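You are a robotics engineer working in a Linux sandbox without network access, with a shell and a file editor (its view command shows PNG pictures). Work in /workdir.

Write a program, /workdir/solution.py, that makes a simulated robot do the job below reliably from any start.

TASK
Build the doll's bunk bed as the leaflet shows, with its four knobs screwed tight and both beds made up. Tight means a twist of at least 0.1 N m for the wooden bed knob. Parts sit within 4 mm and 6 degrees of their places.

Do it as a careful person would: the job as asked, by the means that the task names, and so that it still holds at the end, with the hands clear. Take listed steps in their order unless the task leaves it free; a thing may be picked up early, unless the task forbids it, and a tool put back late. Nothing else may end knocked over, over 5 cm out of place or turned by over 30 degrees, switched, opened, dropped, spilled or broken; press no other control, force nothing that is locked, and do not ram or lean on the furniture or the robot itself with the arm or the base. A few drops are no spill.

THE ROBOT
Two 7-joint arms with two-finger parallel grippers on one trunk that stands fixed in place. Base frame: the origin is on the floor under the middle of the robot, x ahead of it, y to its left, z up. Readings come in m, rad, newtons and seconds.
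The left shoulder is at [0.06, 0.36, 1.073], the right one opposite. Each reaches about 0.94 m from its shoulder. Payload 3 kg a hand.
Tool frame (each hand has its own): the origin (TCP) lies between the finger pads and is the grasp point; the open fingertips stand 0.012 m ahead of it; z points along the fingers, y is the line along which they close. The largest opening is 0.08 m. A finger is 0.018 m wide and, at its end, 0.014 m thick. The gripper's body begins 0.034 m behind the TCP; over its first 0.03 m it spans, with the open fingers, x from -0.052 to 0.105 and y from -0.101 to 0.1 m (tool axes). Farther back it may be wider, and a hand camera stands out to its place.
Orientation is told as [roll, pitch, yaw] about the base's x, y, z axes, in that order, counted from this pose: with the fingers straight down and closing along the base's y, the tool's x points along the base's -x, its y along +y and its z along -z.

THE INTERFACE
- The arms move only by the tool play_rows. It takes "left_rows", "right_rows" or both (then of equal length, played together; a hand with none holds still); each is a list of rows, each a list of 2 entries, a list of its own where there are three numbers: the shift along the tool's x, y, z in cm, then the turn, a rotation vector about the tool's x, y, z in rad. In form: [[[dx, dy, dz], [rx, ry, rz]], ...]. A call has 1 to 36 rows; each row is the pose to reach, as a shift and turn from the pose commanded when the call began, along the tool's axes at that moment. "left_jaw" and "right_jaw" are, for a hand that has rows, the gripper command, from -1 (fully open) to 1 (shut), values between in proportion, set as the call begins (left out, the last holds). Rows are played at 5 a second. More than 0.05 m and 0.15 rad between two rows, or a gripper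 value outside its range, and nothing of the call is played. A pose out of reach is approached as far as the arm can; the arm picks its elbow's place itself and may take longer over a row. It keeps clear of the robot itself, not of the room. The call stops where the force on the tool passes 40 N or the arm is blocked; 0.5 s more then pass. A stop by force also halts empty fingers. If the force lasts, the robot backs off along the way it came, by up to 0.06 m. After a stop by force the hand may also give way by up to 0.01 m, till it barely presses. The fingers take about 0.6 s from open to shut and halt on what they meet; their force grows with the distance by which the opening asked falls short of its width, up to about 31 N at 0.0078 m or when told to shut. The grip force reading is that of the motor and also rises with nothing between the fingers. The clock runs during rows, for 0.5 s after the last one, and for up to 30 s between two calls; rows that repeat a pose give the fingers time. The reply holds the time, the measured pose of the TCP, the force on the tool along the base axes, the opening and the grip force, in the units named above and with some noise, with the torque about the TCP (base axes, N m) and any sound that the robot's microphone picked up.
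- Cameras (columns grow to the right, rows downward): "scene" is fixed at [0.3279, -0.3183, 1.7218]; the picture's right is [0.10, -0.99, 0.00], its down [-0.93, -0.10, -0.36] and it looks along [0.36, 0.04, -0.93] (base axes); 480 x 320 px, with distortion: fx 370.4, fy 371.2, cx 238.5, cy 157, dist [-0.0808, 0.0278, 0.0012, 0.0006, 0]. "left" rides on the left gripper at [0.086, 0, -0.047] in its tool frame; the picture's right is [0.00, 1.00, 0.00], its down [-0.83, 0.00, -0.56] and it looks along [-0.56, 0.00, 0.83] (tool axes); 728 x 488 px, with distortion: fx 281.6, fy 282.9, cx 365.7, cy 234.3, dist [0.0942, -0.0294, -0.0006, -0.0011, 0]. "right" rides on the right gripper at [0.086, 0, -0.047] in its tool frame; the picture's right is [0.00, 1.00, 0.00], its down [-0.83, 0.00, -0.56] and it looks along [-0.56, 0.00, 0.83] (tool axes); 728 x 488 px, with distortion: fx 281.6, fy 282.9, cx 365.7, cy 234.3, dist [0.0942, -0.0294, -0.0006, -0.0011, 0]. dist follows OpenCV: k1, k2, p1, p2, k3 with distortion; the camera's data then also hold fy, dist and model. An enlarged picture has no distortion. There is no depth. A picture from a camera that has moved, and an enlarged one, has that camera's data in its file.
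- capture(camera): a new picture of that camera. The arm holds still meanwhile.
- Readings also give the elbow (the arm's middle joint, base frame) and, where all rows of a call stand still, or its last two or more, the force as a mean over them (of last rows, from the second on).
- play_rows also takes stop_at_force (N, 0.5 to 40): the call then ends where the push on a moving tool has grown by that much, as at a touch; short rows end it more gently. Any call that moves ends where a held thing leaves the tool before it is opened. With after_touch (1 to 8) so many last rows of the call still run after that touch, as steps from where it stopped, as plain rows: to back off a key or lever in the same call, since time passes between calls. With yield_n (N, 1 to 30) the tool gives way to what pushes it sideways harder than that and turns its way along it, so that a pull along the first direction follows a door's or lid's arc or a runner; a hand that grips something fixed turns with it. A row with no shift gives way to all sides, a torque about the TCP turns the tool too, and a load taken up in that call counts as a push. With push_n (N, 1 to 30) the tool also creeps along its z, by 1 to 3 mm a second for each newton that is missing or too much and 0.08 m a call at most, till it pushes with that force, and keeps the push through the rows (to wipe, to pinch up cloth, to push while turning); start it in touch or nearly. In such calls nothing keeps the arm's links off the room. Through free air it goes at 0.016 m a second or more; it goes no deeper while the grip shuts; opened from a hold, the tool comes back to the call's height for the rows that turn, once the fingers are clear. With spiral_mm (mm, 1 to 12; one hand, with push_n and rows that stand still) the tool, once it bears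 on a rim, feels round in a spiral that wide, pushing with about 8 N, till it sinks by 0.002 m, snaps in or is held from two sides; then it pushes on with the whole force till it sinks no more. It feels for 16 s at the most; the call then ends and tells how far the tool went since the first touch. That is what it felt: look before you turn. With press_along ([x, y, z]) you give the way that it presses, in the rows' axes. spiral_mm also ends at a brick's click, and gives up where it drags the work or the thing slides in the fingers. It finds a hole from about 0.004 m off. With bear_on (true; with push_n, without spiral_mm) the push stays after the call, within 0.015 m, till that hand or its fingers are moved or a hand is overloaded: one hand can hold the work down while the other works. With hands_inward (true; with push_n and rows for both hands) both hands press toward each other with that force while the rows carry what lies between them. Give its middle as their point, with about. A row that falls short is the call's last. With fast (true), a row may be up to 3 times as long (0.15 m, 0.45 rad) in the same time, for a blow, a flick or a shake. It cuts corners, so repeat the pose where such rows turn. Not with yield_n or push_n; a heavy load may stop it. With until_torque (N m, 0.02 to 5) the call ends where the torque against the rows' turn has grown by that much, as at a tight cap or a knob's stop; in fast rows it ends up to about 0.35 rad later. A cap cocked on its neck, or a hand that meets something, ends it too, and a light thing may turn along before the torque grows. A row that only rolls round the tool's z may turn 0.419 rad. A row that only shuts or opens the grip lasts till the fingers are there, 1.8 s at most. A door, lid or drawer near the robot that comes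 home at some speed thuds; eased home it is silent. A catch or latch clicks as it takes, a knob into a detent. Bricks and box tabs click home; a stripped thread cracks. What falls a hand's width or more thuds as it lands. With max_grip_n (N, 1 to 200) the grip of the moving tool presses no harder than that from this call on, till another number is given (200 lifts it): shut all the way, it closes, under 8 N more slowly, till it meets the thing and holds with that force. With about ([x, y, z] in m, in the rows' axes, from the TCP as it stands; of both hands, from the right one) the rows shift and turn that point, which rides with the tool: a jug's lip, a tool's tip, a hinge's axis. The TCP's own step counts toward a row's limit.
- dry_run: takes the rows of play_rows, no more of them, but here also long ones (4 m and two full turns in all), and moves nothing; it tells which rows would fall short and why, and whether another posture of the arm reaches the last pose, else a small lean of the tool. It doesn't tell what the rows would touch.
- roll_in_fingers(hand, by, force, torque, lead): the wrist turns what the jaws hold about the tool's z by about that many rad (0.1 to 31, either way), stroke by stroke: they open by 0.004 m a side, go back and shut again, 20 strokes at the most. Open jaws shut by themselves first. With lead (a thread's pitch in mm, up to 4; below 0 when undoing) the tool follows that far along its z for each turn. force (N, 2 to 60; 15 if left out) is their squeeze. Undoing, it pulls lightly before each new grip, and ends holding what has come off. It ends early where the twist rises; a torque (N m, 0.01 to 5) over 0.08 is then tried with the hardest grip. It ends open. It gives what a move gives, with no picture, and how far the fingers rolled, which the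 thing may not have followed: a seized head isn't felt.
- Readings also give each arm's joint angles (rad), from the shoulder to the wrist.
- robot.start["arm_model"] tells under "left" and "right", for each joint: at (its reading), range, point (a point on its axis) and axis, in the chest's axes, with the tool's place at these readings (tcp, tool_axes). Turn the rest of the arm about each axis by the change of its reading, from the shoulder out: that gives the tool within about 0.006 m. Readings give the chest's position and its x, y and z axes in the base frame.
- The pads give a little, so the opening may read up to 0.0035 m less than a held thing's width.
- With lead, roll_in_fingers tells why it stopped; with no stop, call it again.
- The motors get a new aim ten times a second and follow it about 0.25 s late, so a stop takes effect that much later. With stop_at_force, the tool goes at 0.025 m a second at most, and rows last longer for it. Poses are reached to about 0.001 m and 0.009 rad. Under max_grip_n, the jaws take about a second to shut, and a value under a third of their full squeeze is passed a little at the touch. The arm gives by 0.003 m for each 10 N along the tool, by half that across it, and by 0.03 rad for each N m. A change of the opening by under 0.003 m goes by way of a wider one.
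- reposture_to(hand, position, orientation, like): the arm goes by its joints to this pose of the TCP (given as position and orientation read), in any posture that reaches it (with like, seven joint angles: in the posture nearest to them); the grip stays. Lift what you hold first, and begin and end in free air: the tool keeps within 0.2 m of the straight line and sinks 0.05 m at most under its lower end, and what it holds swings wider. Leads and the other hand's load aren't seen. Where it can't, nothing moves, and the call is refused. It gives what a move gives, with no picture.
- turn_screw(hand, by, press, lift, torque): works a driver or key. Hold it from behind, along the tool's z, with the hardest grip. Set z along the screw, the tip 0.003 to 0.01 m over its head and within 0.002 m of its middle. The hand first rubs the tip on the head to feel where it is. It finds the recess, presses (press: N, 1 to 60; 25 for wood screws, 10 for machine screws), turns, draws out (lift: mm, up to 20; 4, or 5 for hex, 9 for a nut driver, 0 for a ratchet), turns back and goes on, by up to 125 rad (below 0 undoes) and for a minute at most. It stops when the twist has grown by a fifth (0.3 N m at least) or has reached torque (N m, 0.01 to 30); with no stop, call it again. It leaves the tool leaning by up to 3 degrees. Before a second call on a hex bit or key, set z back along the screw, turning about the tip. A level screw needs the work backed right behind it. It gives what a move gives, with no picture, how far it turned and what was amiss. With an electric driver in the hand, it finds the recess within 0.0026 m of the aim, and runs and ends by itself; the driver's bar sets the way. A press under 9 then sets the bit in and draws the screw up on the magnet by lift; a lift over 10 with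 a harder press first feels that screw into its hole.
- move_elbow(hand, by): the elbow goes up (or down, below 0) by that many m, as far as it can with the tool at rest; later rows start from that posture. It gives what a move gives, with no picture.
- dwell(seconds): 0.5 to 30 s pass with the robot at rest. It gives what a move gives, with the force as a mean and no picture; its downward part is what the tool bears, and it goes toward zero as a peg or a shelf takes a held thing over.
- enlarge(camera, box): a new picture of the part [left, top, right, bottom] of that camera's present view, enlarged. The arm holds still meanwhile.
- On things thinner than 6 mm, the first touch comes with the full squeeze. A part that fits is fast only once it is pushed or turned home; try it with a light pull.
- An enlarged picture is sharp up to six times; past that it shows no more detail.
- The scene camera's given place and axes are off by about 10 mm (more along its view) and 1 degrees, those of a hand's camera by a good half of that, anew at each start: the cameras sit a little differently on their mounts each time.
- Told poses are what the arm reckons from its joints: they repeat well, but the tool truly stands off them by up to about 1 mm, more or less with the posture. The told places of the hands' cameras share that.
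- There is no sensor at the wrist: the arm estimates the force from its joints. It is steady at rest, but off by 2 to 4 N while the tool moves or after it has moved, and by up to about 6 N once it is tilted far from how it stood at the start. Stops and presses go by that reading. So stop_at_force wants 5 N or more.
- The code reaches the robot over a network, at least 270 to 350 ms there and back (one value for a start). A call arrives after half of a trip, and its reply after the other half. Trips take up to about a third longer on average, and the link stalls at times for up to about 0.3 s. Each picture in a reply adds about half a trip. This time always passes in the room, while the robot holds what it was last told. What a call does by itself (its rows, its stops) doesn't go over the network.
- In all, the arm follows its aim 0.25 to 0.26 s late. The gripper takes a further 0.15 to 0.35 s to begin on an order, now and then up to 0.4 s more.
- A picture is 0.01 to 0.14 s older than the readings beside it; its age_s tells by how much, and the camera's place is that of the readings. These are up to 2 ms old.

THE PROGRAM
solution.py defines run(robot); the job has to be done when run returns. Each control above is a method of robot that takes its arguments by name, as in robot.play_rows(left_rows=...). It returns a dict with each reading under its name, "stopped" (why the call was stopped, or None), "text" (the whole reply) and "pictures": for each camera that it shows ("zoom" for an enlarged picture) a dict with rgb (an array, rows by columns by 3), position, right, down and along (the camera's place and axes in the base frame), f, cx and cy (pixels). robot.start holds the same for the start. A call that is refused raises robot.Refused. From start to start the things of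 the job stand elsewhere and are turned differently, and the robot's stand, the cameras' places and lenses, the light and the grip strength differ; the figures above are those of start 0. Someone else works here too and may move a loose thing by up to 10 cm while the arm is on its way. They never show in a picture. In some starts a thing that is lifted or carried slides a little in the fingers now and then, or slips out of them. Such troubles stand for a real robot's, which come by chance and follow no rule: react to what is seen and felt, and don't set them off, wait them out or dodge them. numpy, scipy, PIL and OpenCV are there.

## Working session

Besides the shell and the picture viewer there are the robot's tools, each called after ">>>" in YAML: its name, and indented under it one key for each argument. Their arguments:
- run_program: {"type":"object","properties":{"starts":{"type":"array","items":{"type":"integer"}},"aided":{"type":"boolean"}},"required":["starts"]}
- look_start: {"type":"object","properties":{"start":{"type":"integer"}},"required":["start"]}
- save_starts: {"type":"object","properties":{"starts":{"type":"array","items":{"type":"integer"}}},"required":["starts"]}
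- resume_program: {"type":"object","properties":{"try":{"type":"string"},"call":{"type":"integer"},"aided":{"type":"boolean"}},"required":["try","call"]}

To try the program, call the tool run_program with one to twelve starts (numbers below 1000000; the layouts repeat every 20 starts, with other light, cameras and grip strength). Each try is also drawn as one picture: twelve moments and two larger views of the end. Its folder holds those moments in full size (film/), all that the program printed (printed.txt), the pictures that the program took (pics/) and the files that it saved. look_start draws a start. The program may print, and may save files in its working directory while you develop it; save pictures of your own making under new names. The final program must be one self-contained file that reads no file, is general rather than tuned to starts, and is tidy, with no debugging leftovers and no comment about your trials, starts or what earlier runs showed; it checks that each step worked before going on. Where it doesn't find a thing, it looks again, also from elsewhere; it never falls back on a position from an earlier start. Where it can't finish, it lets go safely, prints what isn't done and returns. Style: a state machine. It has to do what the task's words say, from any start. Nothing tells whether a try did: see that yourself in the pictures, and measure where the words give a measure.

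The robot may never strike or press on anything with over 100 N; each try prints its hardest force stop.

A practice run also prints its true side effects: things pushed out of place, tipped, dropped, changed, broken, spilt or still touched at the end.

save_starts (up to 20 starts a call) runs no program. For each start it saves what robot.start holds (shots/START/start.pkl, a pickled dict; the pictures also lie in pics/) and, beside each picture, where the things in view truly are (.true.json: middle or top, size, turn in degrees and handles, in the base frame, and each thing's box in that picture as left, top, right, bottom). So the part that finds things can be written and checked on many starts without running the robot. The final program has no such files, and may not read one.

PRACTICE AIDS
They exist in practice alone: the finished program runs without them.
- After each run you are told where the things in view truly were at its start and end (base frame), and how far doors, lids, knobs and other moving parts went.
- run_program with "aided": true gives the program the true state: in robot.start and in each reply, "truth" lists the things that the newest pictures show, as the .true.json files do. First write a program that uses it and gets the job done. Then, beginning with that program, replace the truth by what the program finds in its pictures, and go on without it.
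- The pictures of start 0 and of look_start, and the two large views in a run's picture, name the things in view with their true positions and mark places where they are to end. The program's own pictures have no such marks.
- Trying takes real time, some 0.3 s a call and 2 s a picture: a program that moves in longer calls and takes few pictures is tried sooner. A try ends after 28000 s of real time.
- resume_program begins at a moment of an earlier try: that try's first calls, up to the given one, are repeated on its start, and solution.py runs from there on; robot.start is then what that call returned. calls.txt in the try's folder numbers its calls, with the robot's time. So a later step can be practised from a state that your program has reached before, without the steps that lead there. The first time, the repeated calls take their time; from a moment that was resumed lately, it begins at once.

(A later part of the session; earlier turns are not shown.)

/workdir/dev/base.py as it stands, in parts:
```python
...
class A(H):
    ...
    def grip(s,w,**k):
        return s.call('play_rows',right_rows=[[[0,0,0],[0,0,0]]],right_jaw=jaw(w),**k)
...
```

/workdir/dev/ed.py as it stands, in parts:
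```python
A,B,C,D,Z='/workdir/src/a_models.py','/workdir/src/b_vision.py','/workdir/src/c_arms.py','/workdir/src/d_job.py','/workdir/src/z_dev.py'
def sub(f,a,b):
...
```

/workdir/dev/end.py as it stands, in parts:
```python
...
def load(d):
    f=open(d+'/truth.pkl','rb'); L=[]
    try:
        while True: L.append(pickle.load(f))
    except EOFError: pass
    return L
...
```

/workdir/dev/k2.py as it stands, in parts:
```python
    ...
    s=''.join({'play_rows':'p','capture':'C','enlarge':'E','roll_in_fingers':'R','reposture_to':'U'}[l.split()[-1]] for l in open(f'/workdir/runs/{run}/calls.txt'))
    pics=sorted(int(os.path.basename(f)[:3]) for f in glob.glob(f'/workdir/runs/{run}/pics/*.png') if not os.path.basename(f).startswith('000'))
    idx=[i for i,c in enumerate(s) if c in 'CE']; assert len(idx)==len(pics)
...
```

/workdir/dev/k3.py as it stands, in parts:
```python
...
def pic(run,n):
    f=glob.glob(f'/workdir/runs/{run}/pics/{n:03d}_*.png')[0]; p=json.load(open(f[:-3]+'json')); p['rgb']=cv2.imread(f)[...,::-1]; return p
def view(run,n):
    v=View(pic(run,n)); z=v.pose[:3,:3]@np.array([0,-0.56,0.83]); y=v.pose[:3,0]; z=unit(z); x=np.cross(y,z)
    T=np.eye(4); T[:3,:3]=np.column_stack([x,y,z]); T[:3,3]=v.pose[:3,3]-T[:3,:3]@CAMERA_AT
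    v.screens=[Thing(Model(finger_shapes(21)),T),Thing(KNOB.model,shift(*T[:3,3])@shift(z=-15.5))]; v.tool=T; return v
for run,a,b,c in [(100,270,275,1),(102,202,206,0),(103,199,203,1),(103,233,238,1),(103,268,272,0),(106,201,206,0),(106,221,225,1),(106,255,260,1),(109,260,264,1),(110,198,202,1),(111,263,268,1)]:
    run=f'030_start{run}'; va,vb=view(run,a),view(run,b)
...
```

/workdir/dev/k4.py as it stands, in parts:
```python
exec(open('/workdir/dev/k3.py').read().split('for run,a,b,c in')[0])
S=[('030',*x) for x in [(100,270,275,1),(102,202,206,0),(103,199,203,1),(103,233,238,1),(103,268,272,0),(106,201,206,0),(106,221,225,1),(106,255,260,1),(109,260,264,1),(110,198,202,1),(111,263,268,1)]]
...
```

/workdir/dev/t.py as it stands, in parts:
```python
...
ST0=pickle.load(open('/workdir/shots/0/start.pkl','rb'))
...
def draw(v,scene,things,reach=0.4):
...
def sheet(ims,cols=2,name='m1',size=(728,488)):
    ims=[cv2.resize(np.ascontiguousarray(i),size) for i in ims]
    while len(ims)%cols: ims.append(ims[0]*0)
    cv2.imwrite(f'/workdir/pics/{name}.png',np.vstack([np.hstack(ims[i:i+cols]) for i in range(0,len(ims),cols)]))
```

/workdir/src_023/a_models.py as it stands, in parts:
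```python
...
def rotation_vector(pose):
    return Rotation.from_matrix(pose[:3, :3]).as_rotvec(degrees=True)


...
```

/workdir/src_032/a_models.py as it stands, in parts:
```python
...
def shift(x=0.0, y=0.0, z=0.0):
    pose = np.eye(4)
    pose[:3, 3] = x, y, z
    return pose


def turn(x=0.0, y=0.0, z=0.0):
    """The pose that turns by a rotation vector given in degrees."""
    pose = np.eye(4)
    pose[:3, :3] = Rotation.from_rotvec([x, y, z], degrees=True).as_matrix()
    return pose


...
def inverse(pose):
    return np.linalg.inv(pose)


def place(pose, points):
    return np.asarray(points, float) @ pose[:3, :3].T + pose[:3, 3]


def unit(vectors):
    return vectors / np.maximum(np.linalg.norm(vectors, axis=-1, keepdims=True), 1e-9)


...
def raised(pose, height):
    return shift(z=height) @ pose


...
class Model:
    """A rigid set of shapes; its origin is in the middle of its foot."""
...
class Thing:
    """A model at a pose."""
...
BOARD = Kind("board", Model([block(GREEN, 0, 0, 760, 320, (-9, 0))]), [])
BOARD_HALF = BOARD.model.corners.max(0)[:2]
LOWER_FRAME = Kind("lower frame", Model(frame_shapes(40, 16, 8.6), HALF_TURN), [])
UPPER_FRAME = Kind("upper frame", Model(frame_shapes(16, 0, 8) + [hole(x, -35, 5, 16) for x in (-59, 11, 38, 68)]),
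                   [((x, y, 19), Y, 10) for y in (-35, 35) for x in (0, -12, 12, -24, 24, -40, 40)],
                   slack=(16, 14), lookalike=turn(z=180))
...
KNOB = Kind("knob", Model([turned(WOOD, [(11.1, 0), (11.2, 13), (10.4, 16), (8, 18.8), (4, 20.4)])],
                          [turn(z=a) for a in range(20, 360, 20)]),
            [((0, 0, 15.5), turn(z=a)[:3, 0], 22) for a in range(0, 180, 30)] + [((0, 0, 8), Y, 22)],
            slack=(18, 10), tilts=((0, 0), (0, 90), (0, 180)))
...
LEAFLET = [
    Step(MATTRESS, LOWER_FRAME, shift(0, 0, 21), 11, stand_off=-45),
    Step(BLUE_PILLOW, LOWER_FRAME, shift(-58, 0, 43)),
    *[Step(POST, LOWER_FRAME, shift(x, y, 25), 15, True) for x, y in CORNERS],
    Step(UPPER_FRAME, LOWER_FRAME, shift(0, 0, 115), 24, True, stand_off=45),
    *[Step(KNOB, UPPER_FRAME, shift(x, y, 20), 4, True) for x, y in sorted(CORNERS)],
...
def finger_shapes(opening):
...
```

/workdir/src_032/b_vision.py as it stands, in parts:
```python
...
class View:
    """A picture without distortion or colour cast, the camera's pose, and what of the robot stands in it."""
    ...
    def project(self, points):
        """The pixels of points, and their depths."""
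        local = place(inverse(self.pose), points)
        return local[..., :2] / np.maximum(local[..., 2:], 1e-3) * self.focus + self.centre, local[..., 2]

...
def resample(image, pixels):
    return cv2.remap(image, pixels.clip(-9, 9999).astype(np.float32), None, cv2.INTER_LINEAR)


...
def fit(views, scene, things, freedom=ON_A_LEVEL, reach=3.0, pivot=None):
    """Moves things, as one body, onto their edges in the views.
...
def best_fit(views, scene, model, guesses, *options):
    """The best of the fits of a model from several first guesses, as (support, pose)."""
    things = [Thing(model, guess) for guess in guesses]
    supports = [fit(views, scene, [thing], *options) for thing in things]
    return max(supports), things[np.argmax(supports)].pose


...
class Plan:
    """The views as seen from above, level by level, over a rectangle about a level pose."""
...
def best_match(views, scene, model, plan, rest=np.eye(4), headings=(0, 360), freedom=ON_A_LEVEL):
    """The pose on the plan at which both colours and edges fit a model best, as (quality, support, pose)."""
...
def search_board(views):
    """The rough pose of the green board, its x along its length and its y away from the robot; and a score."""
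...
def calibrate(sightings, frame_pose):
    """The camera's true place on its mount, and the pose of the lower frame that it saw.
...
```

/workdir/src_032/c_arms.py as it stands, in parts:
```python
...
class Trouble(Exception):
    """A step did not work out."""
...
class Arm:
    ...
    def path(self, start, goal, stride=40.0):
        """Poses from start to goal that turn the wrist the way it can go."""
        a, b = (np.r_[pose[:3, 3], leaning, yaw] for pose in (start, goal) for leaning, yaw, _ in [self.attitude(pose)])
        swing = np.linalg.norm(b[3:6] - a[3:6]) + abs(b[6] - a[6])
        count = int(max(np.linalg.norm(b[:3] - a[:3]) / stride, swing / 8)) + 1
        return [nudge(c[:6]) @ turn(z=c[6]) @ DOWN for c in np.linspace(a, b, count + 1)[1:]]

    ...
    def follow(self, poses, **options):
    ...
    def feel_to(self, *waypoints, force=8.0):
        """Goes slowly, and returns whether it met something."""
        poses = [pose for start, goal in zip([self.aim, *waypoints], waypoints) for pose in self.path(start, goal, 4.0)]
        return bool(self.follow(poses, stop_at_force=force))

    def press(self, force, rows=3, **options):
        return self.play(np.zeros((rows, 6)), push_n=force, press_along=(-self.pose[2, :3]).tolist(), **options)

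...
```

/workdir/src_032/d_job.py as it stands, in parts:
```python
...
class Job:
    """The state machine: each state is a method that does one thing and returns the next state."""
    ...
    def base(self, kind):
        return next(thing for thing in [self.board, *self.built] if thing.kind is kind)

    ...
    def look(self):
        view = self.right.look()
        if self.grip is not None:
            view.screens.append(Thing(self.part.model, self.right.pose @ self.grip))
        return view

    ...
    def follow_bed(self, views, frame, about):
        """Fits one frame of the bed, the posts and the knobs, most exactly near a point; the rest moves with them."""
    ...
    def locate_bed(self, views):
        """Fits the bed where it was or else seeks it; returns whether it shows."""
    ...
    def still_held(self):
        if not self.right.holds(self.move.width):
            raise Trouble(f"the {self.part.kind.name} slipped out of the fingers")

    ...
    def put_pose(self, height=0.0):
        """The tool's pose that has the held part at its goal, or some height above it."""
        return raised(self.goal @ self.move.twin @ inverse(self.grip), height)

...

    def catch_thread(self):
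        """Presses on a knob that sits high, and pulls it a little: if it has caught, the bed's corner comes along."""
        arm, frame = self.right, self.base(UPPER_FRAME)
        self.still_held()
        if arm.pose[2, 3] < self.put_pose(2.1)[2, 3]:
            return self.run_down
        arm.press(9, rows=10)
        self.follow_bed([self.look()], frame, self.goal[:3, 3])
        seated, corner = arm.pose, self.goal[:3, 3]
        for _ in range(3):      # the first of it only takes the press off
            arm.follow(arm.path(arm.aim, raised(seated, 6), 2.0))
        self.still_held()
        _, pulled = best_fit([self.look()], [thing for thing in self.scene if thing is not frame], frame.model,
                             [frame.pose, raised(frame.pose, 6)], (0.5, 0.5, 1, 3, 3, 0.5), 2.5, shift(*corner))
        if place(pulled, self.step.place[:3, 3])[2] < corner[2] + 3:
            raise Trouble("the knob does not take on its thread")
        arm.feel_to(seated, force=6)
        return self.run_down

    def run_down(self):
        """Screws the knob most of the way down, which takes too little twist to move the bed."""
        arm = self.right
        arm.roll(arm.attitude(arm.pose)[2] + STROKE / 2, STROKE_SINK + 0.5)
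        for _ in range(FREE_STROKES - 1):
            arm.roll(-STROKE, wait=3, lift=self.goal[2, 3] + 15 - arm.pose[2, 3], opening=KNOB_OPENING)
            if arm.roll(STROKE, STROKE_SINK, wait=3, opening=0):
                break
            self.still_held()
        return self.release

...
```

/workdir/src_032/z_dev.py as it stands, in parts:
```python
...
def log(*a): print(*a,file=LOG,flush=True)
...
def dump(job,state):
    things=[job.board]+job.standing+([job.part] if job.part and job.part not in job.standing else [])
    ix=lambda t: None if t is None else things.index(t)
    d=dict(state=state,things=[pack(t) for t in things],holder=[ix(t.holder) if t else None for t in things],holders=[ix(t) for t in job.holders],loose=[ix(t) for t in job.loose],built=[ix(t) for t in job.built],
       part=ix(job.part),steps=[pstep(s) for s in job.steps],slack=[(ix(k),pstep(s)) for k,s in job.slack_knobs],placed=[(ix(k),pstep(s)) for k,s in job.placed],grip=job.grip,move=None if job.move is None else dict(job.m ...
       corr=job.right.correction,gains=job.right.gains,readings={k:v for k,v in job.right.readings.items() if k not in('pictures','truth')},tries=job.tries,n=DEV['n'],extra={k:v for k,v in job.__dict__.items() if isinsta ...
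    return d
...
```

View /workdir/pics/m1.png

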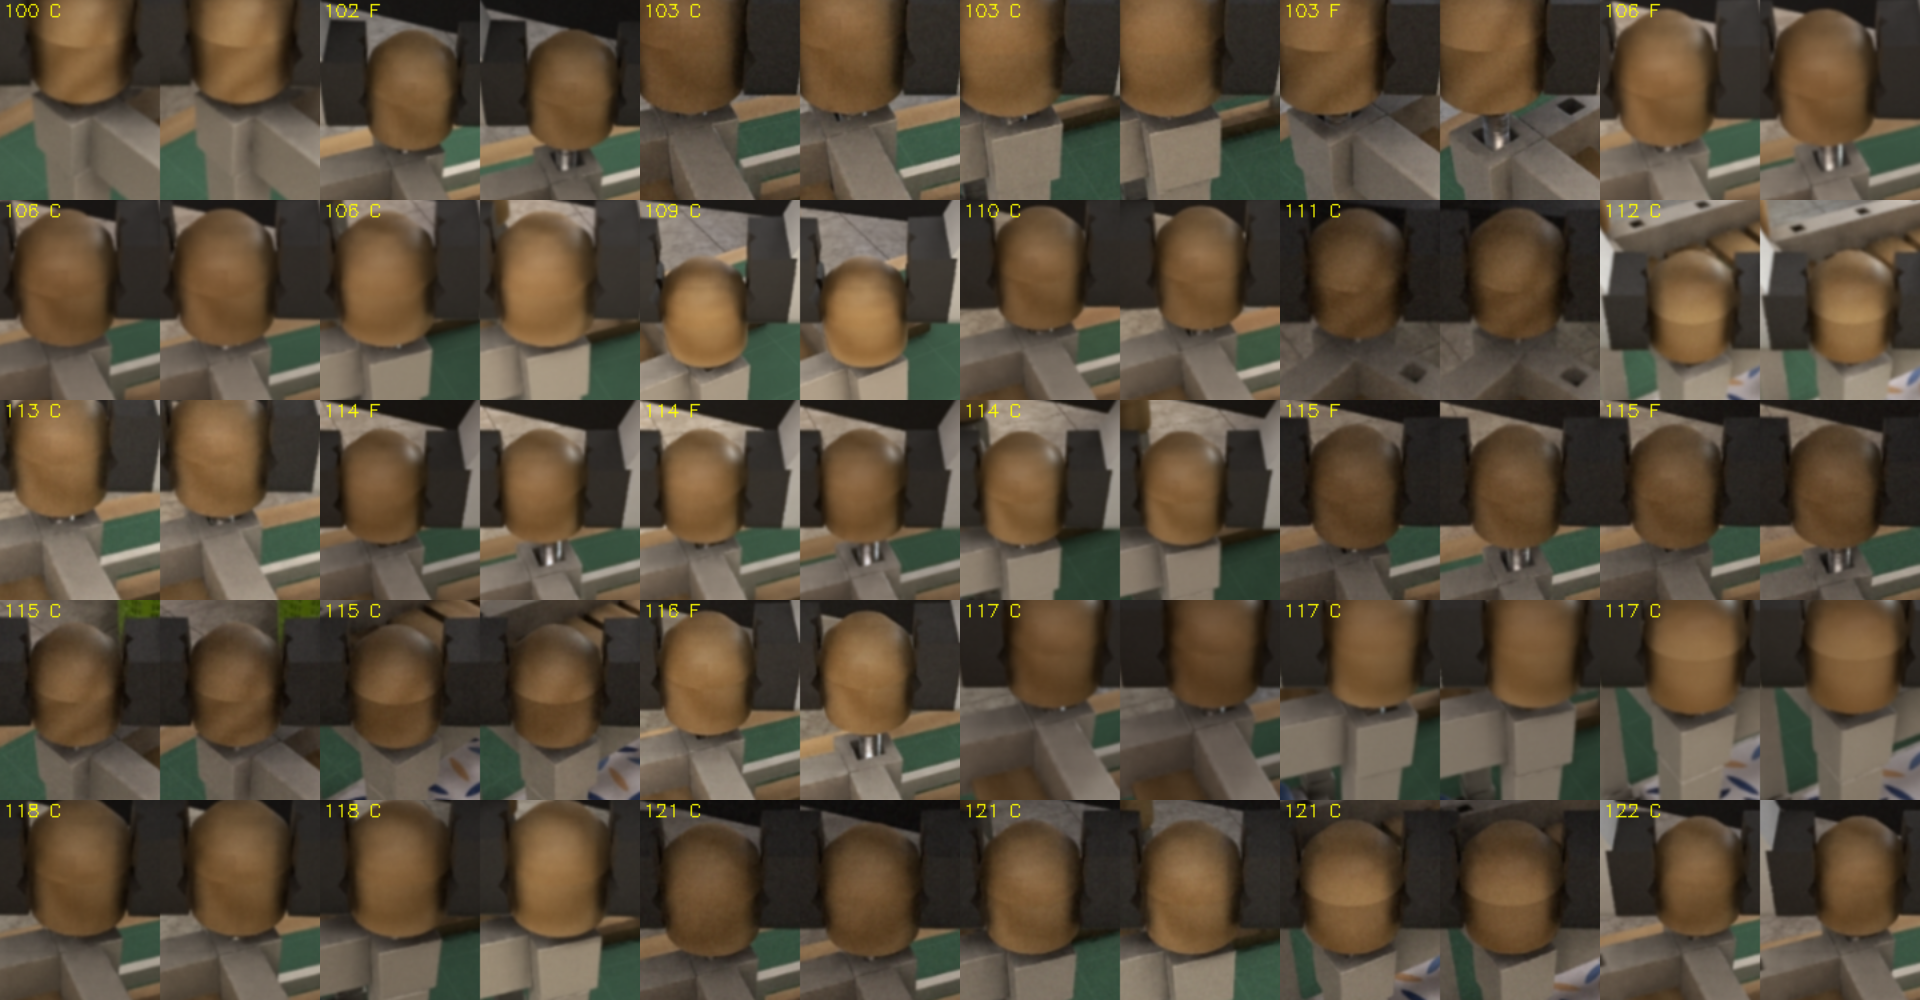

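```bash
cd /workdir; grep -n -i -A8 "knob\b\|^KNOB\|^POST\|^UPPER" src/a_models.py | sed -n 1,140p; cat runs/032_start116/printed.txt runs/032_start119/printed.txt; ls runs/032_start116/pics | tail -40
```

```text
264:UPPER_FRAME = Kind("upper frame", Model(frame_shapes(16, 0, 8) + [hole(x, -35, 5, 16) for x in (-59, 11, 38, 68)]),
265-                   [((x, y, 19), Y, 10) for y in (-35, 35) for x in (0, -12, 12, -24, 24, -40, 40)],
266-                   slack=(16, 14), lookalike=turn(z=180))
267-MATTRESS = Kind("mattress", Model([cushion(CLOTH, (158, 56, 22), 3.5)], HALF_TURN),
268-                [((x, 0, z), Y, 56) for x in (0, -20, 20, -45, 45, -65, 65) for z in (18, 11, 4)]
269-                + [((x, 0, 11), Z, 22) for x in (-65, 65)],
270-                slack=(22, 12), squeeze=10, play=5, fall=5, tilts=BOX_TILTS)
271-BLUE_PILLOW, PURPLE_PILLOW = pillow("blue pillow", BLUE), pillow("purple pillow", PURPLE)
272:POST = Kind("post", Model([block(WOOD, 0, 0, 8, 8, (0, 15)), block(WHITE, 0, 0, 14, 14, (15, 90)),
273-                           turned(METAL, [(3, 90), (3, 112), (1.5, 114)])], QUARTER_TURNS),
274-            [((0, 0, z), axis, 14) for z in (85, 70, 55, 38, 22) for axis in (X, Y)],
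275-            holder=Model([block(WOOD, 0, 0, 24, 24, (0, 17))]), in_holder=2, tilts=((0, 90),))
276:KNOB = Kind("knob", Model([turned(WOOD, [(11.1, 0), (11.2, 13), (10.4, 16), (8, 18.8), (4, 20.4)])],
277-                          [turn(z=a) for a in range(20, 360, 20)]),
278-            [((0, 0, 15.5), turn(z=a)[:3, 0], 22) for a in range(0, 180, 30)] + [((0, 0, 8), Y, 22)],
279-            slack=(18, 10), tilts=((0, 0), (0, 90), (0, 180)))
280-LADDER = Kind("ladder", Model(ladder_shapes()),
281-              [((x, y, z), X, 6) for y, z in ((-10.5, 141.5), (-6, 133), (-4, 134), (4, 134)) for x in (-15, 15)]
282-              + [((0, -5, 75), X, 36)],
283-              slack=(9, 8), holder=Model([block(WOOD, 0, -5, 48, 17, (0, 27))]), lookalike=shift(y=-10) @ turn(z=180),
284-              tilts=((90, 0), (-85.6, 0)))
--
308:    *[Step(KNOB, UPPER_FRAME, shift(x, y, 20), 4, True) for x, y in sorted(CORNERS)],
309-    Step(MATTRESS, UPPER_FRAME, shift(0, 0, 5), 11, stand_off=-45),
310-    Step(PURPLE_PILLOW, UPPER_FRAME, shift(-58, 0, 27)),
311-    Step(LADDER, UPPER_FRAME, shift(53, -40, -115), 8, True, stand_off=-35),
312-    Step(GUARD_RAIL, UPPER_FRAME, shift(-24, -35, 6), 10, True, stand_off=-35),
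313-]
314-
315-
316-# ---------------------------------------------------------------- shape of a hand, in its tool frame
catch_thread: the knob does not take on its thread
inspect: the mattress does not sit right
clear_way: there is no way to take the mattress
clear_way: there is no way to take the mattress
clear_way: there is no way to take the mattress
clear_way: there is no way to take the mattress
clear_way: there is no way to take the mattress
clear_way: there is no way to take the mattress
clear_way: there is no way to take the mattress
clear_way: there is no way to take the mattress
Not done: mattress
inspect: the mattress does not sit right
clear_way: there is no way to take the mattress
clear_way: there is no way to take the mattress
clear_way: there is no way to take the mattress
clear_way: there is no way to take the mattress
clear_way: there is no way to take the mattress
clear_way: there is no way to take the mattress
clear_way: there is no way to take the mattress
clear_way: there is no way to take the mattress
Not done: mattress
603_right.json
603_right.png
605_right.json
605_right.png
610_right.json
610_right.png
612_right.json
612_right.png
614_right.json
614_right.png
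616_right.json
616_right.png
618_right.json
618_right.png
620_right.json
620_right.png
624_right.json
624_right.png
626_right.json
626_right.png
628_right.json
628_right.png
630_right.json
630_right.png
633_right.json
633_right.png
635_right.json
635_right.png
639_right.json
639_right.png
641_right.json
641_right.png
643_right.json
643_right.png
645_right.json
645_right.png
647_right.json
647_right.png
649_right.json
649_right.png
```

```bash
cd /workdir; ls runs/032_start116/pics | grep png | head -16; ls runs/030_start100/pics | grep png | head -16; nproc; grep -n "BP" src/z_dev.py dev/t.py | head -3; sed -n 1,25p runs/032_start116/calls.txt | cut -c1-150; grep -n "enlarge" runs/032_start116/calls.txt | cut -c1-100 | tail -8;  grep -n "enlarge" runs/032_start119/calls.txt | cut -c1-100| tail -8
```

```text
000_left.png
000_right.png
000_scene.png
004_right.png
006_right.png
009_right.png
012_right.png
013_zoom.png
015_right.png
016_zoom.png
019_right.png
020_zoom.png
024_right.png
032_right.png
039_right.png
042_right.png
000_left.png
000_right.png
000_scene.png
004_right.png
006_right.png
009_right.png
012_right.png
013_zoom.png
015_right.png
016_zoom.png
019_right.png
020_zoom.png
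024_right.png
032_right.png
039_right.png
042_right.png
2
src/z_dev.py:8:BP=shift(647,-222.5,729)@turn(z=-45)
src/z_dev.py:10:    q=inverse(BP if base is None else base)@p; return np.r_[q[:3,3],rotation_vector(q)]
1 3.7 s play_rows
2 10.9 s play_rows
3 11.2 s capture
4 13.9 s play_rows
5 14.2 s capture
6 16.6 s play_rows
7 16.9 s capture
8 23.0 s play_rows
9 23.3 s capture
10 23.8 s enlarge
11 27.2 s play_rows
12 27.6 s capture
13 28.1 s enlarge
14 32.1 s play_rows
15 32.4 s capture
16 33.0 s enlarge
17 61.6 s play_rows
18 63.2 s play_rows
19 63.5 s capture
20 64.8 s play_rows
21 67.6 s play_rows
22 70.0 s play_rows
23 71.6 s play_rows
24 74.5 s play_rows
25 74.8 s capture
10:10 23.8 s enlarge
13:13 28.1 s enlarge
16:16 33.0 s enlarge
152:152 321.2 s enlarge
155:155 326.9 s enlarge
158:158 332.6 s enlarge
476:476 1155.8 s enlarge
479:479 1160.2 s enlarge
10:10 23.2 s enlarge
13:13 27.5 s enlarge
16:16 32.3 s enlarge
155:155 324.7 s enlarge
158:158 330.3 s enlarge
161:161 335.9 s enlarge
457:457 1120.8 s enlarge
460:460 1125.0 s enlarge
```

```bash
cd /workdir; cat > dev/cal.py <<'E'
exec(open('/workdir/dev/k3.py').read().split('for run,a,b,c in')[0])
def calib(run):
    fs=sorted(glob.glob(f'/workdir/runs/{run}/pics/*.png'))[3:]
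    ns=[int(os.path.basename(f)[:3]) for f in fs if 'right' in f][:3]; zs=[int(os.path.basename(f)[:3]) for f in fs if 'zoom' in f][:3]
    views=[View(pic(run,n)) for n in ns]; close=[View(pic(run,n),gains=views[0].gains) for n in zs]
    for v in views+close:
        z=unit(v.pose[:3,:3]@np.array([0,-0.56,0.83])); y=v.pose[:3,0]
    for v,n in zip(views,ns): v.screens=[Thing(Model(finger_shapes(80)),view(run,n).tool)]
    P=[json.load(open(f[:-3]+'json'))|{'rgb':cv2.imread(f)[...,::-1]} for f in sorted(glob.glob(f'/workdir/runs/{run}/pics/000*.png'))]
    _,bp=search_board([View(p) for p in P]); board=Thing(BOARD.model,bp,BOARD)
    levels=[raised(board.pose,h) for h in (-25,0,25,50)]
    _,board.pose=best_fit(views,[],BOARD.model,levels,(50,50,50,0,0,10),30)
    plan=Plan(views,board.pose,BOARD_HALF-40)
    _,s,pose=best_match(views,[board],LOWER_FRAME.model,plan,headings=(-90,90),freedom=(20,20,5,0,0,10))
    guesses=[pose@shift(x,y) for x in (-12,0,12) for y in (-10,0,10)]; S=[]
    for v in views+close:
        s,seen=best_fit([v],[board],LOWER_FRAME.model,guesses,(20,20,20,2,2,5),5)
        if s>0.77: S.append((v,seen))
    c,fp,err=calibrate(S,pose); board.pose[2,3]=fp[2,3]
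    pickle.dump((c,fp,board.pose),open(f'/workdir/dev/cal_{run}.pkl','wb')); print(run,len(S),round(err,2),c[:3,3],fp[:3,3],flush=True)
for r in sys.argv[1:]:
    try: calib(r)
    except Exception as e: print(r,'ERR',repr(e))
E
export OMP_NUM_THREADS=1 OPENBLAS_NUM_THREADS=1
(time python dev/cal.py 032_start{116,119,117,112,113,114,115,118}) > /tmp/c1.txt 2>&1 &
(time python dev/cal.py 030_start{111,100,102,103,106,109,110} 032_start{121,122}) > /tmp/c2.txt 2>&1; wait; cat /tmp/c1.txt /tmp/c2.txt
```

```text
032_start116 6 0.13 [-2.78 -4.39 -3.08] [ 667.83 -201.35  728.71]
032_start119 6 0.15 [-6.9  -3.29 -9.06] [ 667.92 -201.87  727.15]
032_start117 6 0.14 [ 2.44 -7.16  4.34] [ 668.21 -202.14  728.42]
032_start112 6 0.15 [ 4.7   2.18 -9.44] [ 668.6  -202.09  728.01]
032_start113 6 0.15 [-3.35 -6.3   3.  ] [ 667.74 -203.27  728.61]
032_start114 6 0.14 [ -2.92  -3.77 -10.58] [ 667.66 -200.56  726.92]
032_start115 6 0.14 [-2.12  0.64 -2.4 ] [ 668.38 -201.55  728.82]
032_start118 6 0.16 [-0.06 -0.1   7.48] [ 668.37 -201.52  728.24]

real	1m32.352s
user	1m31.144s
sys	0m0.252s
030_start111 6 0.15 [-0.73 -0.09  1.35] [ 668.05 -200.71  727.21]
030_start100 6 0.12 [-0.43 -6.12  7.6 ] [ 669.39 -201.93  728.24]
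030_start102 6 0.12 [ 4.02 -1.03 -4.96] [ 667.9  -200.84  729.08]
030_start103 6 0.16 [-5.22 -0.89 16.92] [ 667.8  -201.67  727.03]
030_start106 6 0.16 [-2.67  1.78  5.38] [ 669.04 -202.53  729.9 ]
030_start109 6 0.14 [-4.71 -1.85 -4.18] [ 667.91 -202.14  728.02]
030_start110 6 0.13 [ 0.11 -5.61 -3.12] [ 668.11 -202.26  729.02]
032_start121 6 0.15 [-2.64  2.37  4.94] [ 667.55 -201.61  729.05]
032_start122 6 0.13 [ 3.68 -4.58 -5.13] [ 669.08 -201.27  728.79]

real	1m44.609s
user	1m43.439s
sys	0m0.360s
```

```bash
cd /workdir; cat > dev/k5.py <<'E'
exec(open('/workdir/dev/k4.py').read().split('ims=[]')[0])
ims=[]
for p,run,a,b,c in S:
    run=f'{p}_start{run}'; va,vb=view(run,a),view(run,b); cor=pickle.load(open(f'dev/cal_{run}.pkl','rb'))[0]
    for v in (va,vb): v.pose=v.told@cor
    out=[]
    for foot in (13.5,15.5,17.5):
        pts=np.array([(0,y,foot+z) for y in np.arange(-4,4.1,0.5) for z in np.arange(10,16.1,0.5)]).reshape(17,13,3)
        A,B=[np.log(resample(v.rgb,v.project(place(v.tool,pts))[0]).mean(-1)+10) for v in (va,vb)]
        out.append('d %.2f sa %.2f sb %.2f'%((B-A).std(),A.std(0).mean(),B.std(0).mean()))
    print(run[-3:],'caught' if c else 'FREE  ',' | '.join(out),'rise %.1f'%(vb.tool[2,3]-va.tool[2,3]))
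E
python dev/k5.py
```

```text
100 caught d 0.06 sa 0.07 sb 0.07 | d 0.05 sa 0.09 sb 0.09 | d 0.03 sa 0.10 sb 0.11 rise 6.4
102 FREE   d 0.24 sa 0.07 sb 0.23 | d 0.32 sa 0.07 sb 0.33 | d 0.34 sa 0.03 sb 0.32 rise 5.9
103 caught d 0.08 sa 0.03 sb 0.06 | d 0.03 sa 0.02 sb 0.03 | d 0.02 sa 0.01 sb 0.02 rise 6.4
103 caught d 0.22 sa 0.13 sb 0.09 | d 0.17 sa 0.07 sb 0.06 | d 0.10 sa 0.05 sb 0.01 rise 5.8
103 FREE   d 0.36 sa 0.13 sb 0.25 | d 0.38 sa 0.11 sb 0.32 | d 0.39 sa 0.12 sb 0.32 rise 5.5
106 FREE   d 0.30 sa 0.09 sb 0.26 | d 0.34 sa 0.06 sb 0.34 | d 0.32 sa 0.03 sb 0.31 rise 6.1
106 caught d 0.08 sa 0.04 sb 0.06 | d 0.06 sa 0.03 sb 0.03 | d 0.04 sa 0.03 sb 0.02 rise 6.2
106 caught d 0.19 sa 0.08 sb 0.08 | d 0.16 sa 0.05 sb 0.06 | d 0.12 sa 0.05 sb 0.02 rise 6.8
109 caught d 0.01 sa 0.02 sb 0.02 | d 0.01 sa 0.01 sb 0.01 | d 0.01 sa 0.02 sb 0.02 rise 6.5
110 caught d 0.09 sa 0.05 sb 0.09 | d 0.04 sa 0.02 sb 0.03 | d 0.03 sa 0.02 sb 0.02 rise 6.0
111 caught d 0.04 sa 0.06 sb 0.06 | d 0.04 sa 0.04 sb 0.05 | d 0.05 sa 0.04 sb 0.05 rise 6.0
112 caught d 0.05 sa 0.11 sb 0.11 | d 0.04 sa 0.11 sb 0.12 | d 0.03 sa 0.09 sb 0.10 rise 5.9
113 caught d 0.08 sa 0.09 sb 0.10 | d 0.05 sa 0.04 sb 0.06 | d 0.03 sa 0.02 sb 0.03 rise 5.1
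114 FREE   d 0.35 sa 0.06 sb 0.31 | d 0.44 sa 0.05 sb 0.43 | d 0.44 sa 0.04 sb 0.44 rise 5.7
114 FREE   d 0.34 sa 0.09 sb 0.29 | d 0.40 sa 0.07 sb 0.38 | d 0.38 sa 0.02 sb 0.37 rise 6.0
114 caught d 0.18 sa 0.10 sb 0.09 | d 0.18 sa 0.08 sb 0.06 | d 0.13 sa 0.05 sb 0.03 rise 5.8
115 FREE   d 0.34 sa 0.10 sb 0.25 | d 0.41 sa 0.09 sb 0.36 | d 0.39 sa 0.03 sb 0.36 rise 5.7
115 FREE   d 0.33 sa 0.06 sb 0.24 | d 0.43 sa 0.05 sb 0.38 | d 0.45 sa 0.03 sb 0.43 rise 6.6
115 caught d 0.05 sa 0.11 sb 0.10 | d 0.05 sa 0.11 sb 0.09 | d 0.05 sa 0.12 sb 0.11 rise 5.9
115 caught d 0.05 sa 0.08 sb 0.09 | d 0.06 sa 0.08 sb 0.10 | d 0.05 sa 0.07 sb 0.10 rise 5.6
116 FREE   d 0.38 sa 0.08 sb 0.28 | d 0.47 sa 0.06 sb 0.41 | d 0.44 sa 0.03 sb 0.42 rise 6.0
117 caught d 0.07 sa 0.06 sb 0.07 | d 0.06 sa 0.06 sb 0.04 | d 0.06 sa 0.09 sb 0.06 rise 6.3
117 caught d 0.12 sa 0.09 sb 0.06 | d 0.11 sa 0.06 sb 0.04 | d 0.08 sa 0.06 sb 0.02 rise 6.1
117 caught d 0.07 sa 0.11 sb 0.12 | d 0.05 sa 0.10 sb 0.11 | d 0.05 sa 0.10 sb 0.11 rise 5.6
118 caught d 0.07 sa 0.07 sb 0.09 | d 0.03 sa 0.04 sb 0.04 | d 0.03 sa 0.03 sb 0.02 rise 5.8
118 caught d 0.17 sa 0.10 sb 0.09 | d 0.13 sa 0.06 sb 0.05 | d 0.06 sa 0.03 sb 0.01 rise 6.8
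121 caught d 0.05 sa 0.05 sb 0.07 | d 0.05 sa 0.05 sb 0.08 | d 0.05 sa 0.03 sb 0.04 rise 6.3
121 caught d 0.13 sa 0.09 sb 0.10 | d 0.13 sa 0.07 sb 0.08 | d 0.10 sa 0.05 sb 0.04 rise 6.1
121 caught d 0.08 sa 0.08 sb 0.09 | d 0.09 sa 0.09 sb 0.10 | d 0.07 sa 0.09 sb 0.11 rise 5.5
122 caught d 0.07 sa 0.05 sb 0.07 | d 0.06 sa 0.04 sb 0.04 | d 0.06 sa 0.06 sb 0.03 rise 5.9
```

```bash
cd /workdir; cat dev/ed.py; cat > /tmp/e1.py <<'E'
exec(open('/workdir/dev/ed.py').read())
s=open('/workdir/src/d_job.py').read()
a=s.index('    def catch_thread(self):'); b=s.index('    def run_down(self):')
s=s[:a]+'''    def stud_glint(self):
        """The contrast of shine and shadow under the held knob, where its stud shows if the knob is lifted off it."""
        view = self.look()
        patch = self.grip[:3, 3] + [[(0, y, z) for y in np.linspace(-4, 4, 17)] for z in np.linspace(11, 17, 13)]
        brightness = resample(view.rgb, view.project(place(self.right.pose, patch))[0]).mean(-1)
        return np.log(brightness + 10).std(1).mean()

    def catch_thread(self):
        """Presses on a knob that sits high, and pulls it a little: if it has caught, its stud comes along."""
        arm = self.right
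        self.still_held()
        if arm.pose[2, 3] < self.put_pose(2.1)[2, 3]:
            return self.run_down
        arm.press(9, rows=10)
        glint, seated = self.stud_glint(), arm.pose
        for _ in range(3):      # the first of it only takes the press off
            arm.follow(arm.path(arm.aim, raised(seated, 6), 2.0))
        self.still_held()
        if self.stud_glint() > glint + 0.1:
            raise Trouble("the knob does not take on its thread")
        arm.feel_to(seated, force=6)
        return self.run_down

'''+s[b:]
open('/workdir/src/d_job.py','w').write(s)
E
python /tmp/e1.py; for r in 032_start116 032_start119 030_start111; do ls runs/$r/pics | grep zoom.png | tail -3 | tr '\n' ' '; echo; done; cat runs/030_start111/printed.txt; sed -n 130,330p src/b_vision.py
```

```text
A,B,C,D,Z='/workdir/src/a_models.py','/workdir/src/b_vision.py','/workdir/src/c_arms.py','/workdir/src/d_job.py','/workdir/src/z_dev.py'
def sub(f,a,b):
    s=open(f).read(); assert s.count(a)==1,(f,a,s.count(a)); open(f,'w').write(s.replace(a,b))
def span(f,a,b,new):
    s=open(f).read(); assert s.count(a)==1,(a,s.count(a)); i=s.index(a); j=len(s) if b is None else s.index(b,i); open(f,'w').write(s[:i]+new+s[j:])
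188_zoom.png 529_zoom.png 532_zoom.png 
192_zoom.png 511_zoom.png 514_zoom.png 
532_zoom.png 565_zoom.png 568_zoom.png 
inspect: the purple pillow does not sit right
The bunk bed is built.
# ---------------------------------------------------------------- fitting a model to the edges in a picture

def outline(view, scene, things, spacing=5.0):
    """Points on the borders of things that should show as a change of colour.

    Returns the points, their outward normals in the picture, and the colours inside and outside.
    """
    samples = []
    for thing in things:
        for shape in thing.model.shapes:
            corners = place(thing.pose, shape.corners)
            pixels, depth = view.project(corners)
            if depth.min() < 15:
                continue
            start = cv2.convexHull(pixels.astype(np.float32), returnPoints=False).ravel()
            end = np.roll(start, -1)
            lengths = np.linalg.norm(pixels[end] - pixels[start], axis=1)
            along = np.arange(spacing / 2, lengths.sum(), spacing)
            side = np.searchsorted(np.cumsum(lengths), along)
            a, b = start[side], end[side]
            share = 1 - (np.cumsum(lengths)[side] - along) / lengths[side]
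            share = share / depth[b] / ((1 - share) / depth[a] + share / depth[b])
            normals = unit(pixels[b] - pixels[a])[:, ::-1] * (1, -1)
            samples.append(np.column_stack([corners[a] + share[:, None] * (corners[b] - corners[a]), normals,
                                            np.tile((shape.colour, scene.index(thing)), (len(a), 1))]))
    samples = np.vstack(samples) if samples else np.zeros((0, 7))
    samples = samples[view.holds(view.project(samples[:, :3])[0], 5)]
    points, normals, (colour, owner) = samples[:, :3], samples[:, 3:5], samples[:, 5:].T.astype(int)
    pixels = view.project(points)[0]
    _, inner_owner, inner = view.first_hits(pixels - 1.2 * normals, scene)
    outer, beyond = (view.first_hits(pixels + k * normals, scene)[2] for k in (1.2, 3.5))
    keep = (inner_owner == owner) & (inner == colour) & (outer == beyond) & ~np.isin(outer, (ROBOT, HOLE))
    keep &= outer != colour
    return points[keep], normals[keep], inner[keep], outer[keep]


def match_edges(view, points, normals, inner, outer, reach):
    """Seeks the likeliest edge within reach of each outline point.

    Returns its offset in pixels, the trust in it, and whether the colours at the point speak against an edge there.
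    """
    pixels, depth = view.project(points)
    spread = np.clip(reach * view.focus[0] / depth, 1.5, 24)[:, None]
    steps = np.arange(-int(2 * spread.max()) - 5, int(2 * spread.max()) + 6)
    line = pixels[:, None] + steps[None, :, None] * normals[:, None]
    sideways = normals[:, None, ::-1] * (1.5, -1.5)
    rgb = sum(resample(view.rgb, line + k * sideways) for k in (-1, 0, 1)) / 3
    odds = colour_odds(rgb)
    like_inner, like_outer = (np.einsum("nsk,nk->ns", odds, SHOWS_AS[c]) for c in (inner, outer))
    like_outer = np.where((outer == UNKNOWN)[:, None], 1 - 0.6 * like_inner, like_outer)
    light = rgb.mean(-1)

    def at(values, offset):
        return values[:, 4 + offset:len(steps) - 4 + offset]

    def side(values, sign):
        return (at(values, 2 * sign) + at(values, 3 * sign)) / 2

    before, jump, after = (np.linalg.norm(at(rgb, k + 1) - at(rgb, k - 1), axis=-1) for k in (-1, 0, 1))
    agrees = np.where((inner == HOLE)[:, None], side(light, -1) < 0.85 * side(light, 1), side(like_inner, -1))
    trust = agrees * side(like_outer, 1) * jump / (jump + 3 + 0.04 * at(light, 0))
    denied = np.minimum(agrees, side(like_outer, 1))[:, len(steps) // 2 - 4] < 0.1
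    trust *= (jump >= before) & (jump > after) & at(view.holds(line), 0)
    best = (trust * np.exp(-0.5 * (steps[4:-4] / spread) ** 2)).argmax(1)
    before, jump, after, trust = (v[np.arange(len(best)), best] for v in (before, jump, after, trust))
    offset = steps[4:-4][best] + np.clip((after - before) / (2 * (2 * jump - before - after) + 1e-6), -0.5, 0.5)
    return offset, trust, denied


ON_A_LEVEL = (20, 20, 0, 0, 0, 10)


def fit(views, scene, things, freedom=ON_A_LEVEL, reach=3.0, pivot=None):
    """Moves things, as one body, onto their edges in the views.

    freedom is how far they may be off, along and about the pivot's axes (mm and degrees; by default the base's
    axes at the first thing). Returns the share of the expected outline that was found, a half if none is in view.
    """
    scene = scene + [thing for thing in things if thing not in scene]
    pivot = shift(*things[0].pose[:3, 3]) if pivot is None else pivot
    held_at = [inverse(pivot) @ thing.pose for thing in things]
    freedom, step, support = np.array(freedom, float), np.zeros(6), 0.5
    for reach in np.geomspace(reach, 0.4, 5):
        moved, rows = pivot @ nudge(step), []
        for view in views:
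            points, normals, inner, outer = outline(view, scene, things)
            if len(points) < 5:
                continue
            offset, trust, denied = match_edges(view, points, normals, inner, outer, reach)
            pixels, depth = view.project(points)
            across = np.column_stack([normals, -(normals * (pixels - view.centre) / view.focus).sum(1)])
            pixel_size = depth / view.focus[0] / np.linalg.norm(across, axis=1)
            across = unit(across) @ view.pose[:3, :3].T
            lever = np.radians(np.cross(points - moved[:3, 3], across))
            rows.append(np.column_stack([across @ pivot[:3, :3], lever @ pivot[:3, :3], offset * pixel_size,
                                         trust, np.hypot(0.5 * pixel_size, 0.2), denied]))
        if not rows:
            break
        rows = np.vstack(rows)
        slopes, (gap, trust, noise, denied) = rows[:, :6] * freedom, rows[:, 6:].T
        change = np.zeros(6)
        for tolerance in np.geomspace(reach, reach / 4, 4):
            weight = trust / (3 * noise) ** 2 / (1 + ((gap - slopes @ change) / (tolerance + noise)) ** 2) ** 2
            change = np.linalg.solve(slopes.T @ (weight[:, None] * slopes) + np.eye(6),
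                                     slopes.T @ (weight * gap) - step / np.maximum(freedom, 1e-9))
        step = step + change * freedom
        found = (trust > 0.2) & (np.abs(gap - slopes @ change) < 3 * noise)
        support = (np.where(found, 1, 0.6 * (1 - denied)).sum() + 2) / (len(gap) + 4)
        for thing, local in zip(things, held_at):
            thing.pose = pivot @ nudge(step) @ local
    return support


def best_fit(views, scene, model, guesses, *options):
    """The best of the fits of a model from several first guesses, as (support, pose)."""
    things = [Thing(model, guess) for guess in guesses]
    supports = [fit(views, scene, [thing], *options) for thing in things]
    return max(supports), things[np.argmax(supports)].pose


def colours_on(views, scene, thing, points):
    """The colours that points of a thing show in those views in which they are not hidden, and the colours due."""
    scene = [thing] + [other for other in scene if other is not thing]
    points, shown, due = place(thing.pose, points), [], []
    for view in views:
        pixels = view.project(points)[0]
        distance, owner, colour = view.first_hits(pixels, scene)
        seen = view.holds(pixels) & (owner == 0) & (distance > np.linalg.norm(points - view.pose[:3, 3], axis=1) - 1.5)
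        shown.append(resample(view.rgb, pixels[None])[0, seen])
        due.append(colour[seen])
    return np.vstack(shown), np.concatenate(due)


def likeness(views, scene, thing):
    """How far a thing shows the colours that it should, from 0 to 1."""
    shown, due = colours_on(views, scene, thing, thing.model.points[::7])
    return (colour_odds(shown) * SHOWS_AS[due]).sum() / (len(due) + 10)


# ---------------------------------------------------------------- searching for a model

CELL = 2.0
FRINGE = 60


class Plan:
    """The views as seen from above, level by level, over a rectangle about a level pose."""

    def __init__(self, views, pose, half_size, known=()):
        self.views, self.pose = views, pose
        cells = [int(half / CELL) + FRINGE for half in half_size]
        self.grid = np.stack(np.meshgrid(*(CELL * np.arange(-n, n + 1) for n in cells)), -1)
        self.masks = [view.free_of(known) for view in views]
        self.layers = {}

    def layer(self, height, colour, absent):
        """How well the views agree that this colour is, or that it is not, at each place of a level."""
        key = height, colour
        if key not in self.layers:
            points = place(self.pose, np.dstack([self.grid, np.full(self.grid.shape[:2], height)]))
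            likes, seen = [], []
            for view, mask in zip(self.views, self.masks):
                pixels = view.project(points)[0]
                seen.append(resample(mask, pixels))
                likes.append(resample(view.odds @ SHOWS_AS[colour], pixels))
            likes, seen = np.array(likes), np.array(seen)
            present = ((likes * seen).sum(0) + 0.004) / (seen.sum(0) + 0.01)
            self.layers[key] = present, np.maximum((1 - likes) * seen, 0.5 * (1 - seen)).max(0)
        return self.layers[key][absent]


def template(model, rest):
    """Groups of points that should, and that should not, show a colour where the model rests like this."""
    def from_above(points):
        origins = place(inverse(rest), np.column_stack([points[:, :2], np.full(len(points), 500)]))
        distance, shape = model.cast(origins, np.tile(-rest[2, :3], (len(points), 1)))
        return 500 - distance, np.where(np.isfinite(distance), model.colours[shape], UNKNOWN)

    def few(points, count):
        return points[np.random.default_rng(0).permutation(len(points))[:count]]

    groups = []
    for colour in sorted(set(model.colours) - {HOLE, METAL}):
        inside = [s.surface(4.0) + 1.5 * unit(s.corners.mean(0) - s.surface(4.0)) for s in model.shapes
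                  if s.colour == colour]
        inside = few(place(rest, np.vstack(inside)), 4000)
        inside = inside[np.unique(np.round(inside / 4), axis=0, return_index=True)[1]]
        inside = inside[from_above(inside)[1] == colour]
        if len(inside) < 20:
            continue
        groups.append((few(inside, 70), colour, False))
        around = inside + 7 * np.column_stack([unit(np.random.default_rng(1).normal(size=(len(inside), 2))),
                                               np.zeros(len(inside))])
        beside = [from_above(around + (x, y, 0))[1] != colour for x in (-2, 2) for y in (-2, 2)]
        groups.append((few(around[np.all(beside, axis=0)], 50), colour, True))
    return groups


def search(plan, model, rest=np.eye(4), headings=(0, 360), count=4):
    """The best few poses of a model on the plan, as (score, pose)."""
    groups = template(model, rest)
```

```bash
cd /workdir; cat > dev/i1.py <<'E'
exec(open('/workdir/dev/k3.py').read().split('for run,a,b,c in')[0])
ims=[]
for run,ns in [('032_start116',(529,532)),('032_start119',(511,514)),('030_start111',(529,532))]:
    cor,F,bp=pickle.load(open(f'dev/cal_{run}.pkl','rb'))
    if '111' in run: F=shift(565,-172,729)@turn(z=-123)
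    g=view(run,4).gains
    views=[View(pic(run,n),cor,g) for n in ns]
    class R: start={**ST0,'pictures':{}}; Refused=Exception
    job=Job(R); job.board=Thing(BOARD.model,bp,BOARD); job.built=[Thing(LOWER_FRAME.model,F,LOWER_FRAME)]
    for s in LEAFLET:
        t=Thing(s.kind.model,raised(job.base(s.base).pose@s.place,-4*(s.kind is KNOB)),s.kind); job.built.append(t); job.placed.append((t,s))
    print(run,job.locate_bed(views),rel(job.built[0].pose) if 'rel' in globals() else '')
    for rep in range(2):
      for part,step in job.placed[::-1]:
        if step.base is UPPER_FRAME and part.kind is not KNOB:
            e=part.pose; freedom,reach=((1,1,2,1,1,3),3) if step.pegged else ((5,5,3,3,3,5),6)
            s=fit(views,job.scene,[part],freedom,reach); q=inverse(e)@part.pose
            print('  ',part.kind.name,'%.2f'%s,q[:3,3],rotation_vector(q))
            if rep==0 or step.pegged: part.pose=e
      print('  upper frame support',job.follow_bed(views,job.base(UPPER_FRAME),job.base(UPPER_FRAME).pose[:3,3]))
    ims+=[draw(v,job.scene,job.built[-4:]+[job.base(UPPER_FRAME)]) for v in views]
sheet(ims,2)
E
python dev/i1.py
```

```text
032_start116 True [-5.98 28.98 -0.14  0.    0.   -3.97]
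   guard rail 0.97 [ 0.17 -0.07  0.71] [ 0.04  0.11 -0.45]
   ladder 0.83 [0.26 0.7  0.53] [-0.03  0.61  0.41]
   purple pillow 0.91 [1.24 0.67 0.35] [-0.85 -1.13 -0.65]
   mattress 0.95 [1.29 0.32 0.35] [-0.01  0.07  0.05]
  upper frame support 0.9256329113924051
   guard rail 0.97 [ 0.11 -0.05  0.7 ] [ 0.03  0.11 -0.4 ]
   ladder 0.83 [0.23 0.7  0.52] [-0.04  0.6   0.39]
   purple pillow 0.91 [1.16 0.67 0.35] [-0.86 -1.12 -0.63]
   mattress 0.95 [1.18 0.35 0.33] [-0.04  0.02  0.04]
  upper frame support 0.9241910631741139
032_start119 True [-2.7  35.81 -1.69  0.    0.   -2.42]
   guard rail 0.95 [-0.25  0.33  0.57] [-0.16  0.17 -0.08]
   ladder 0.94 [-0.15 -0.33  0.87] [-0.15  0.06  0.08]
   purple pillow 0.86 [-0.06 -0.36  0.1 ] [-1.48 -0.24 -0.45]
   mattress 0.80 [0.63 2.93 0.8 ] [1.61 1.74 0.92]
  upper frame support 0.917739403453689
   guard rail 0.95 [-0.32  0.37  0.53] [-0.18  0.15 -0.04]
   ladder 0.94 [-0.22 -0.23  0.84] [-0.17  0.06  0.12]
   purple pillow 0.86 [-0.19 -0.32  0.03] [-1.5  -0.18 -0.42]
   mattress 0.89 [ 0.38  3.86 -0.11] [ 0.96  0.72 -0.01]
  upper frame support 0.9089376053962901
030_start111 True [-94.2  -20.67  -1.6    0.     0.   -77.81]
   guard rail 0.88 [0.57 0.08 0.52] [-0.04  0.29  0.38]
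   ladder 0.85 [ 0.73  0.28 -0.32] [-0.45  0.29  0.56]
   purple pillow 0.90 [ 3.49 -0.19 -0.28] [-0.38 -0.27 -0.08]
   mattress 0.97 [ 0.66 -0.14 -0.41] [-0.39  0.07  0.14]
  upper frame support 0.8705882352941178
   guard rail 0.88 [0.54 0.09 0.81] [-0.05  0.3   0.31]
   ladder 0.85 [ 0.69  0.28 -0.07] [-0.43  0.3   0.53]
   purple pillow 0.90 [ 3.47 -0.14 -0.02] [-0.34 -0.18 -0.21]
   mattress 0.88 [-0.94 -0.13 -0.16] [-0.17  0.05  0.09]
  upper frame support 0.871097372488408
```

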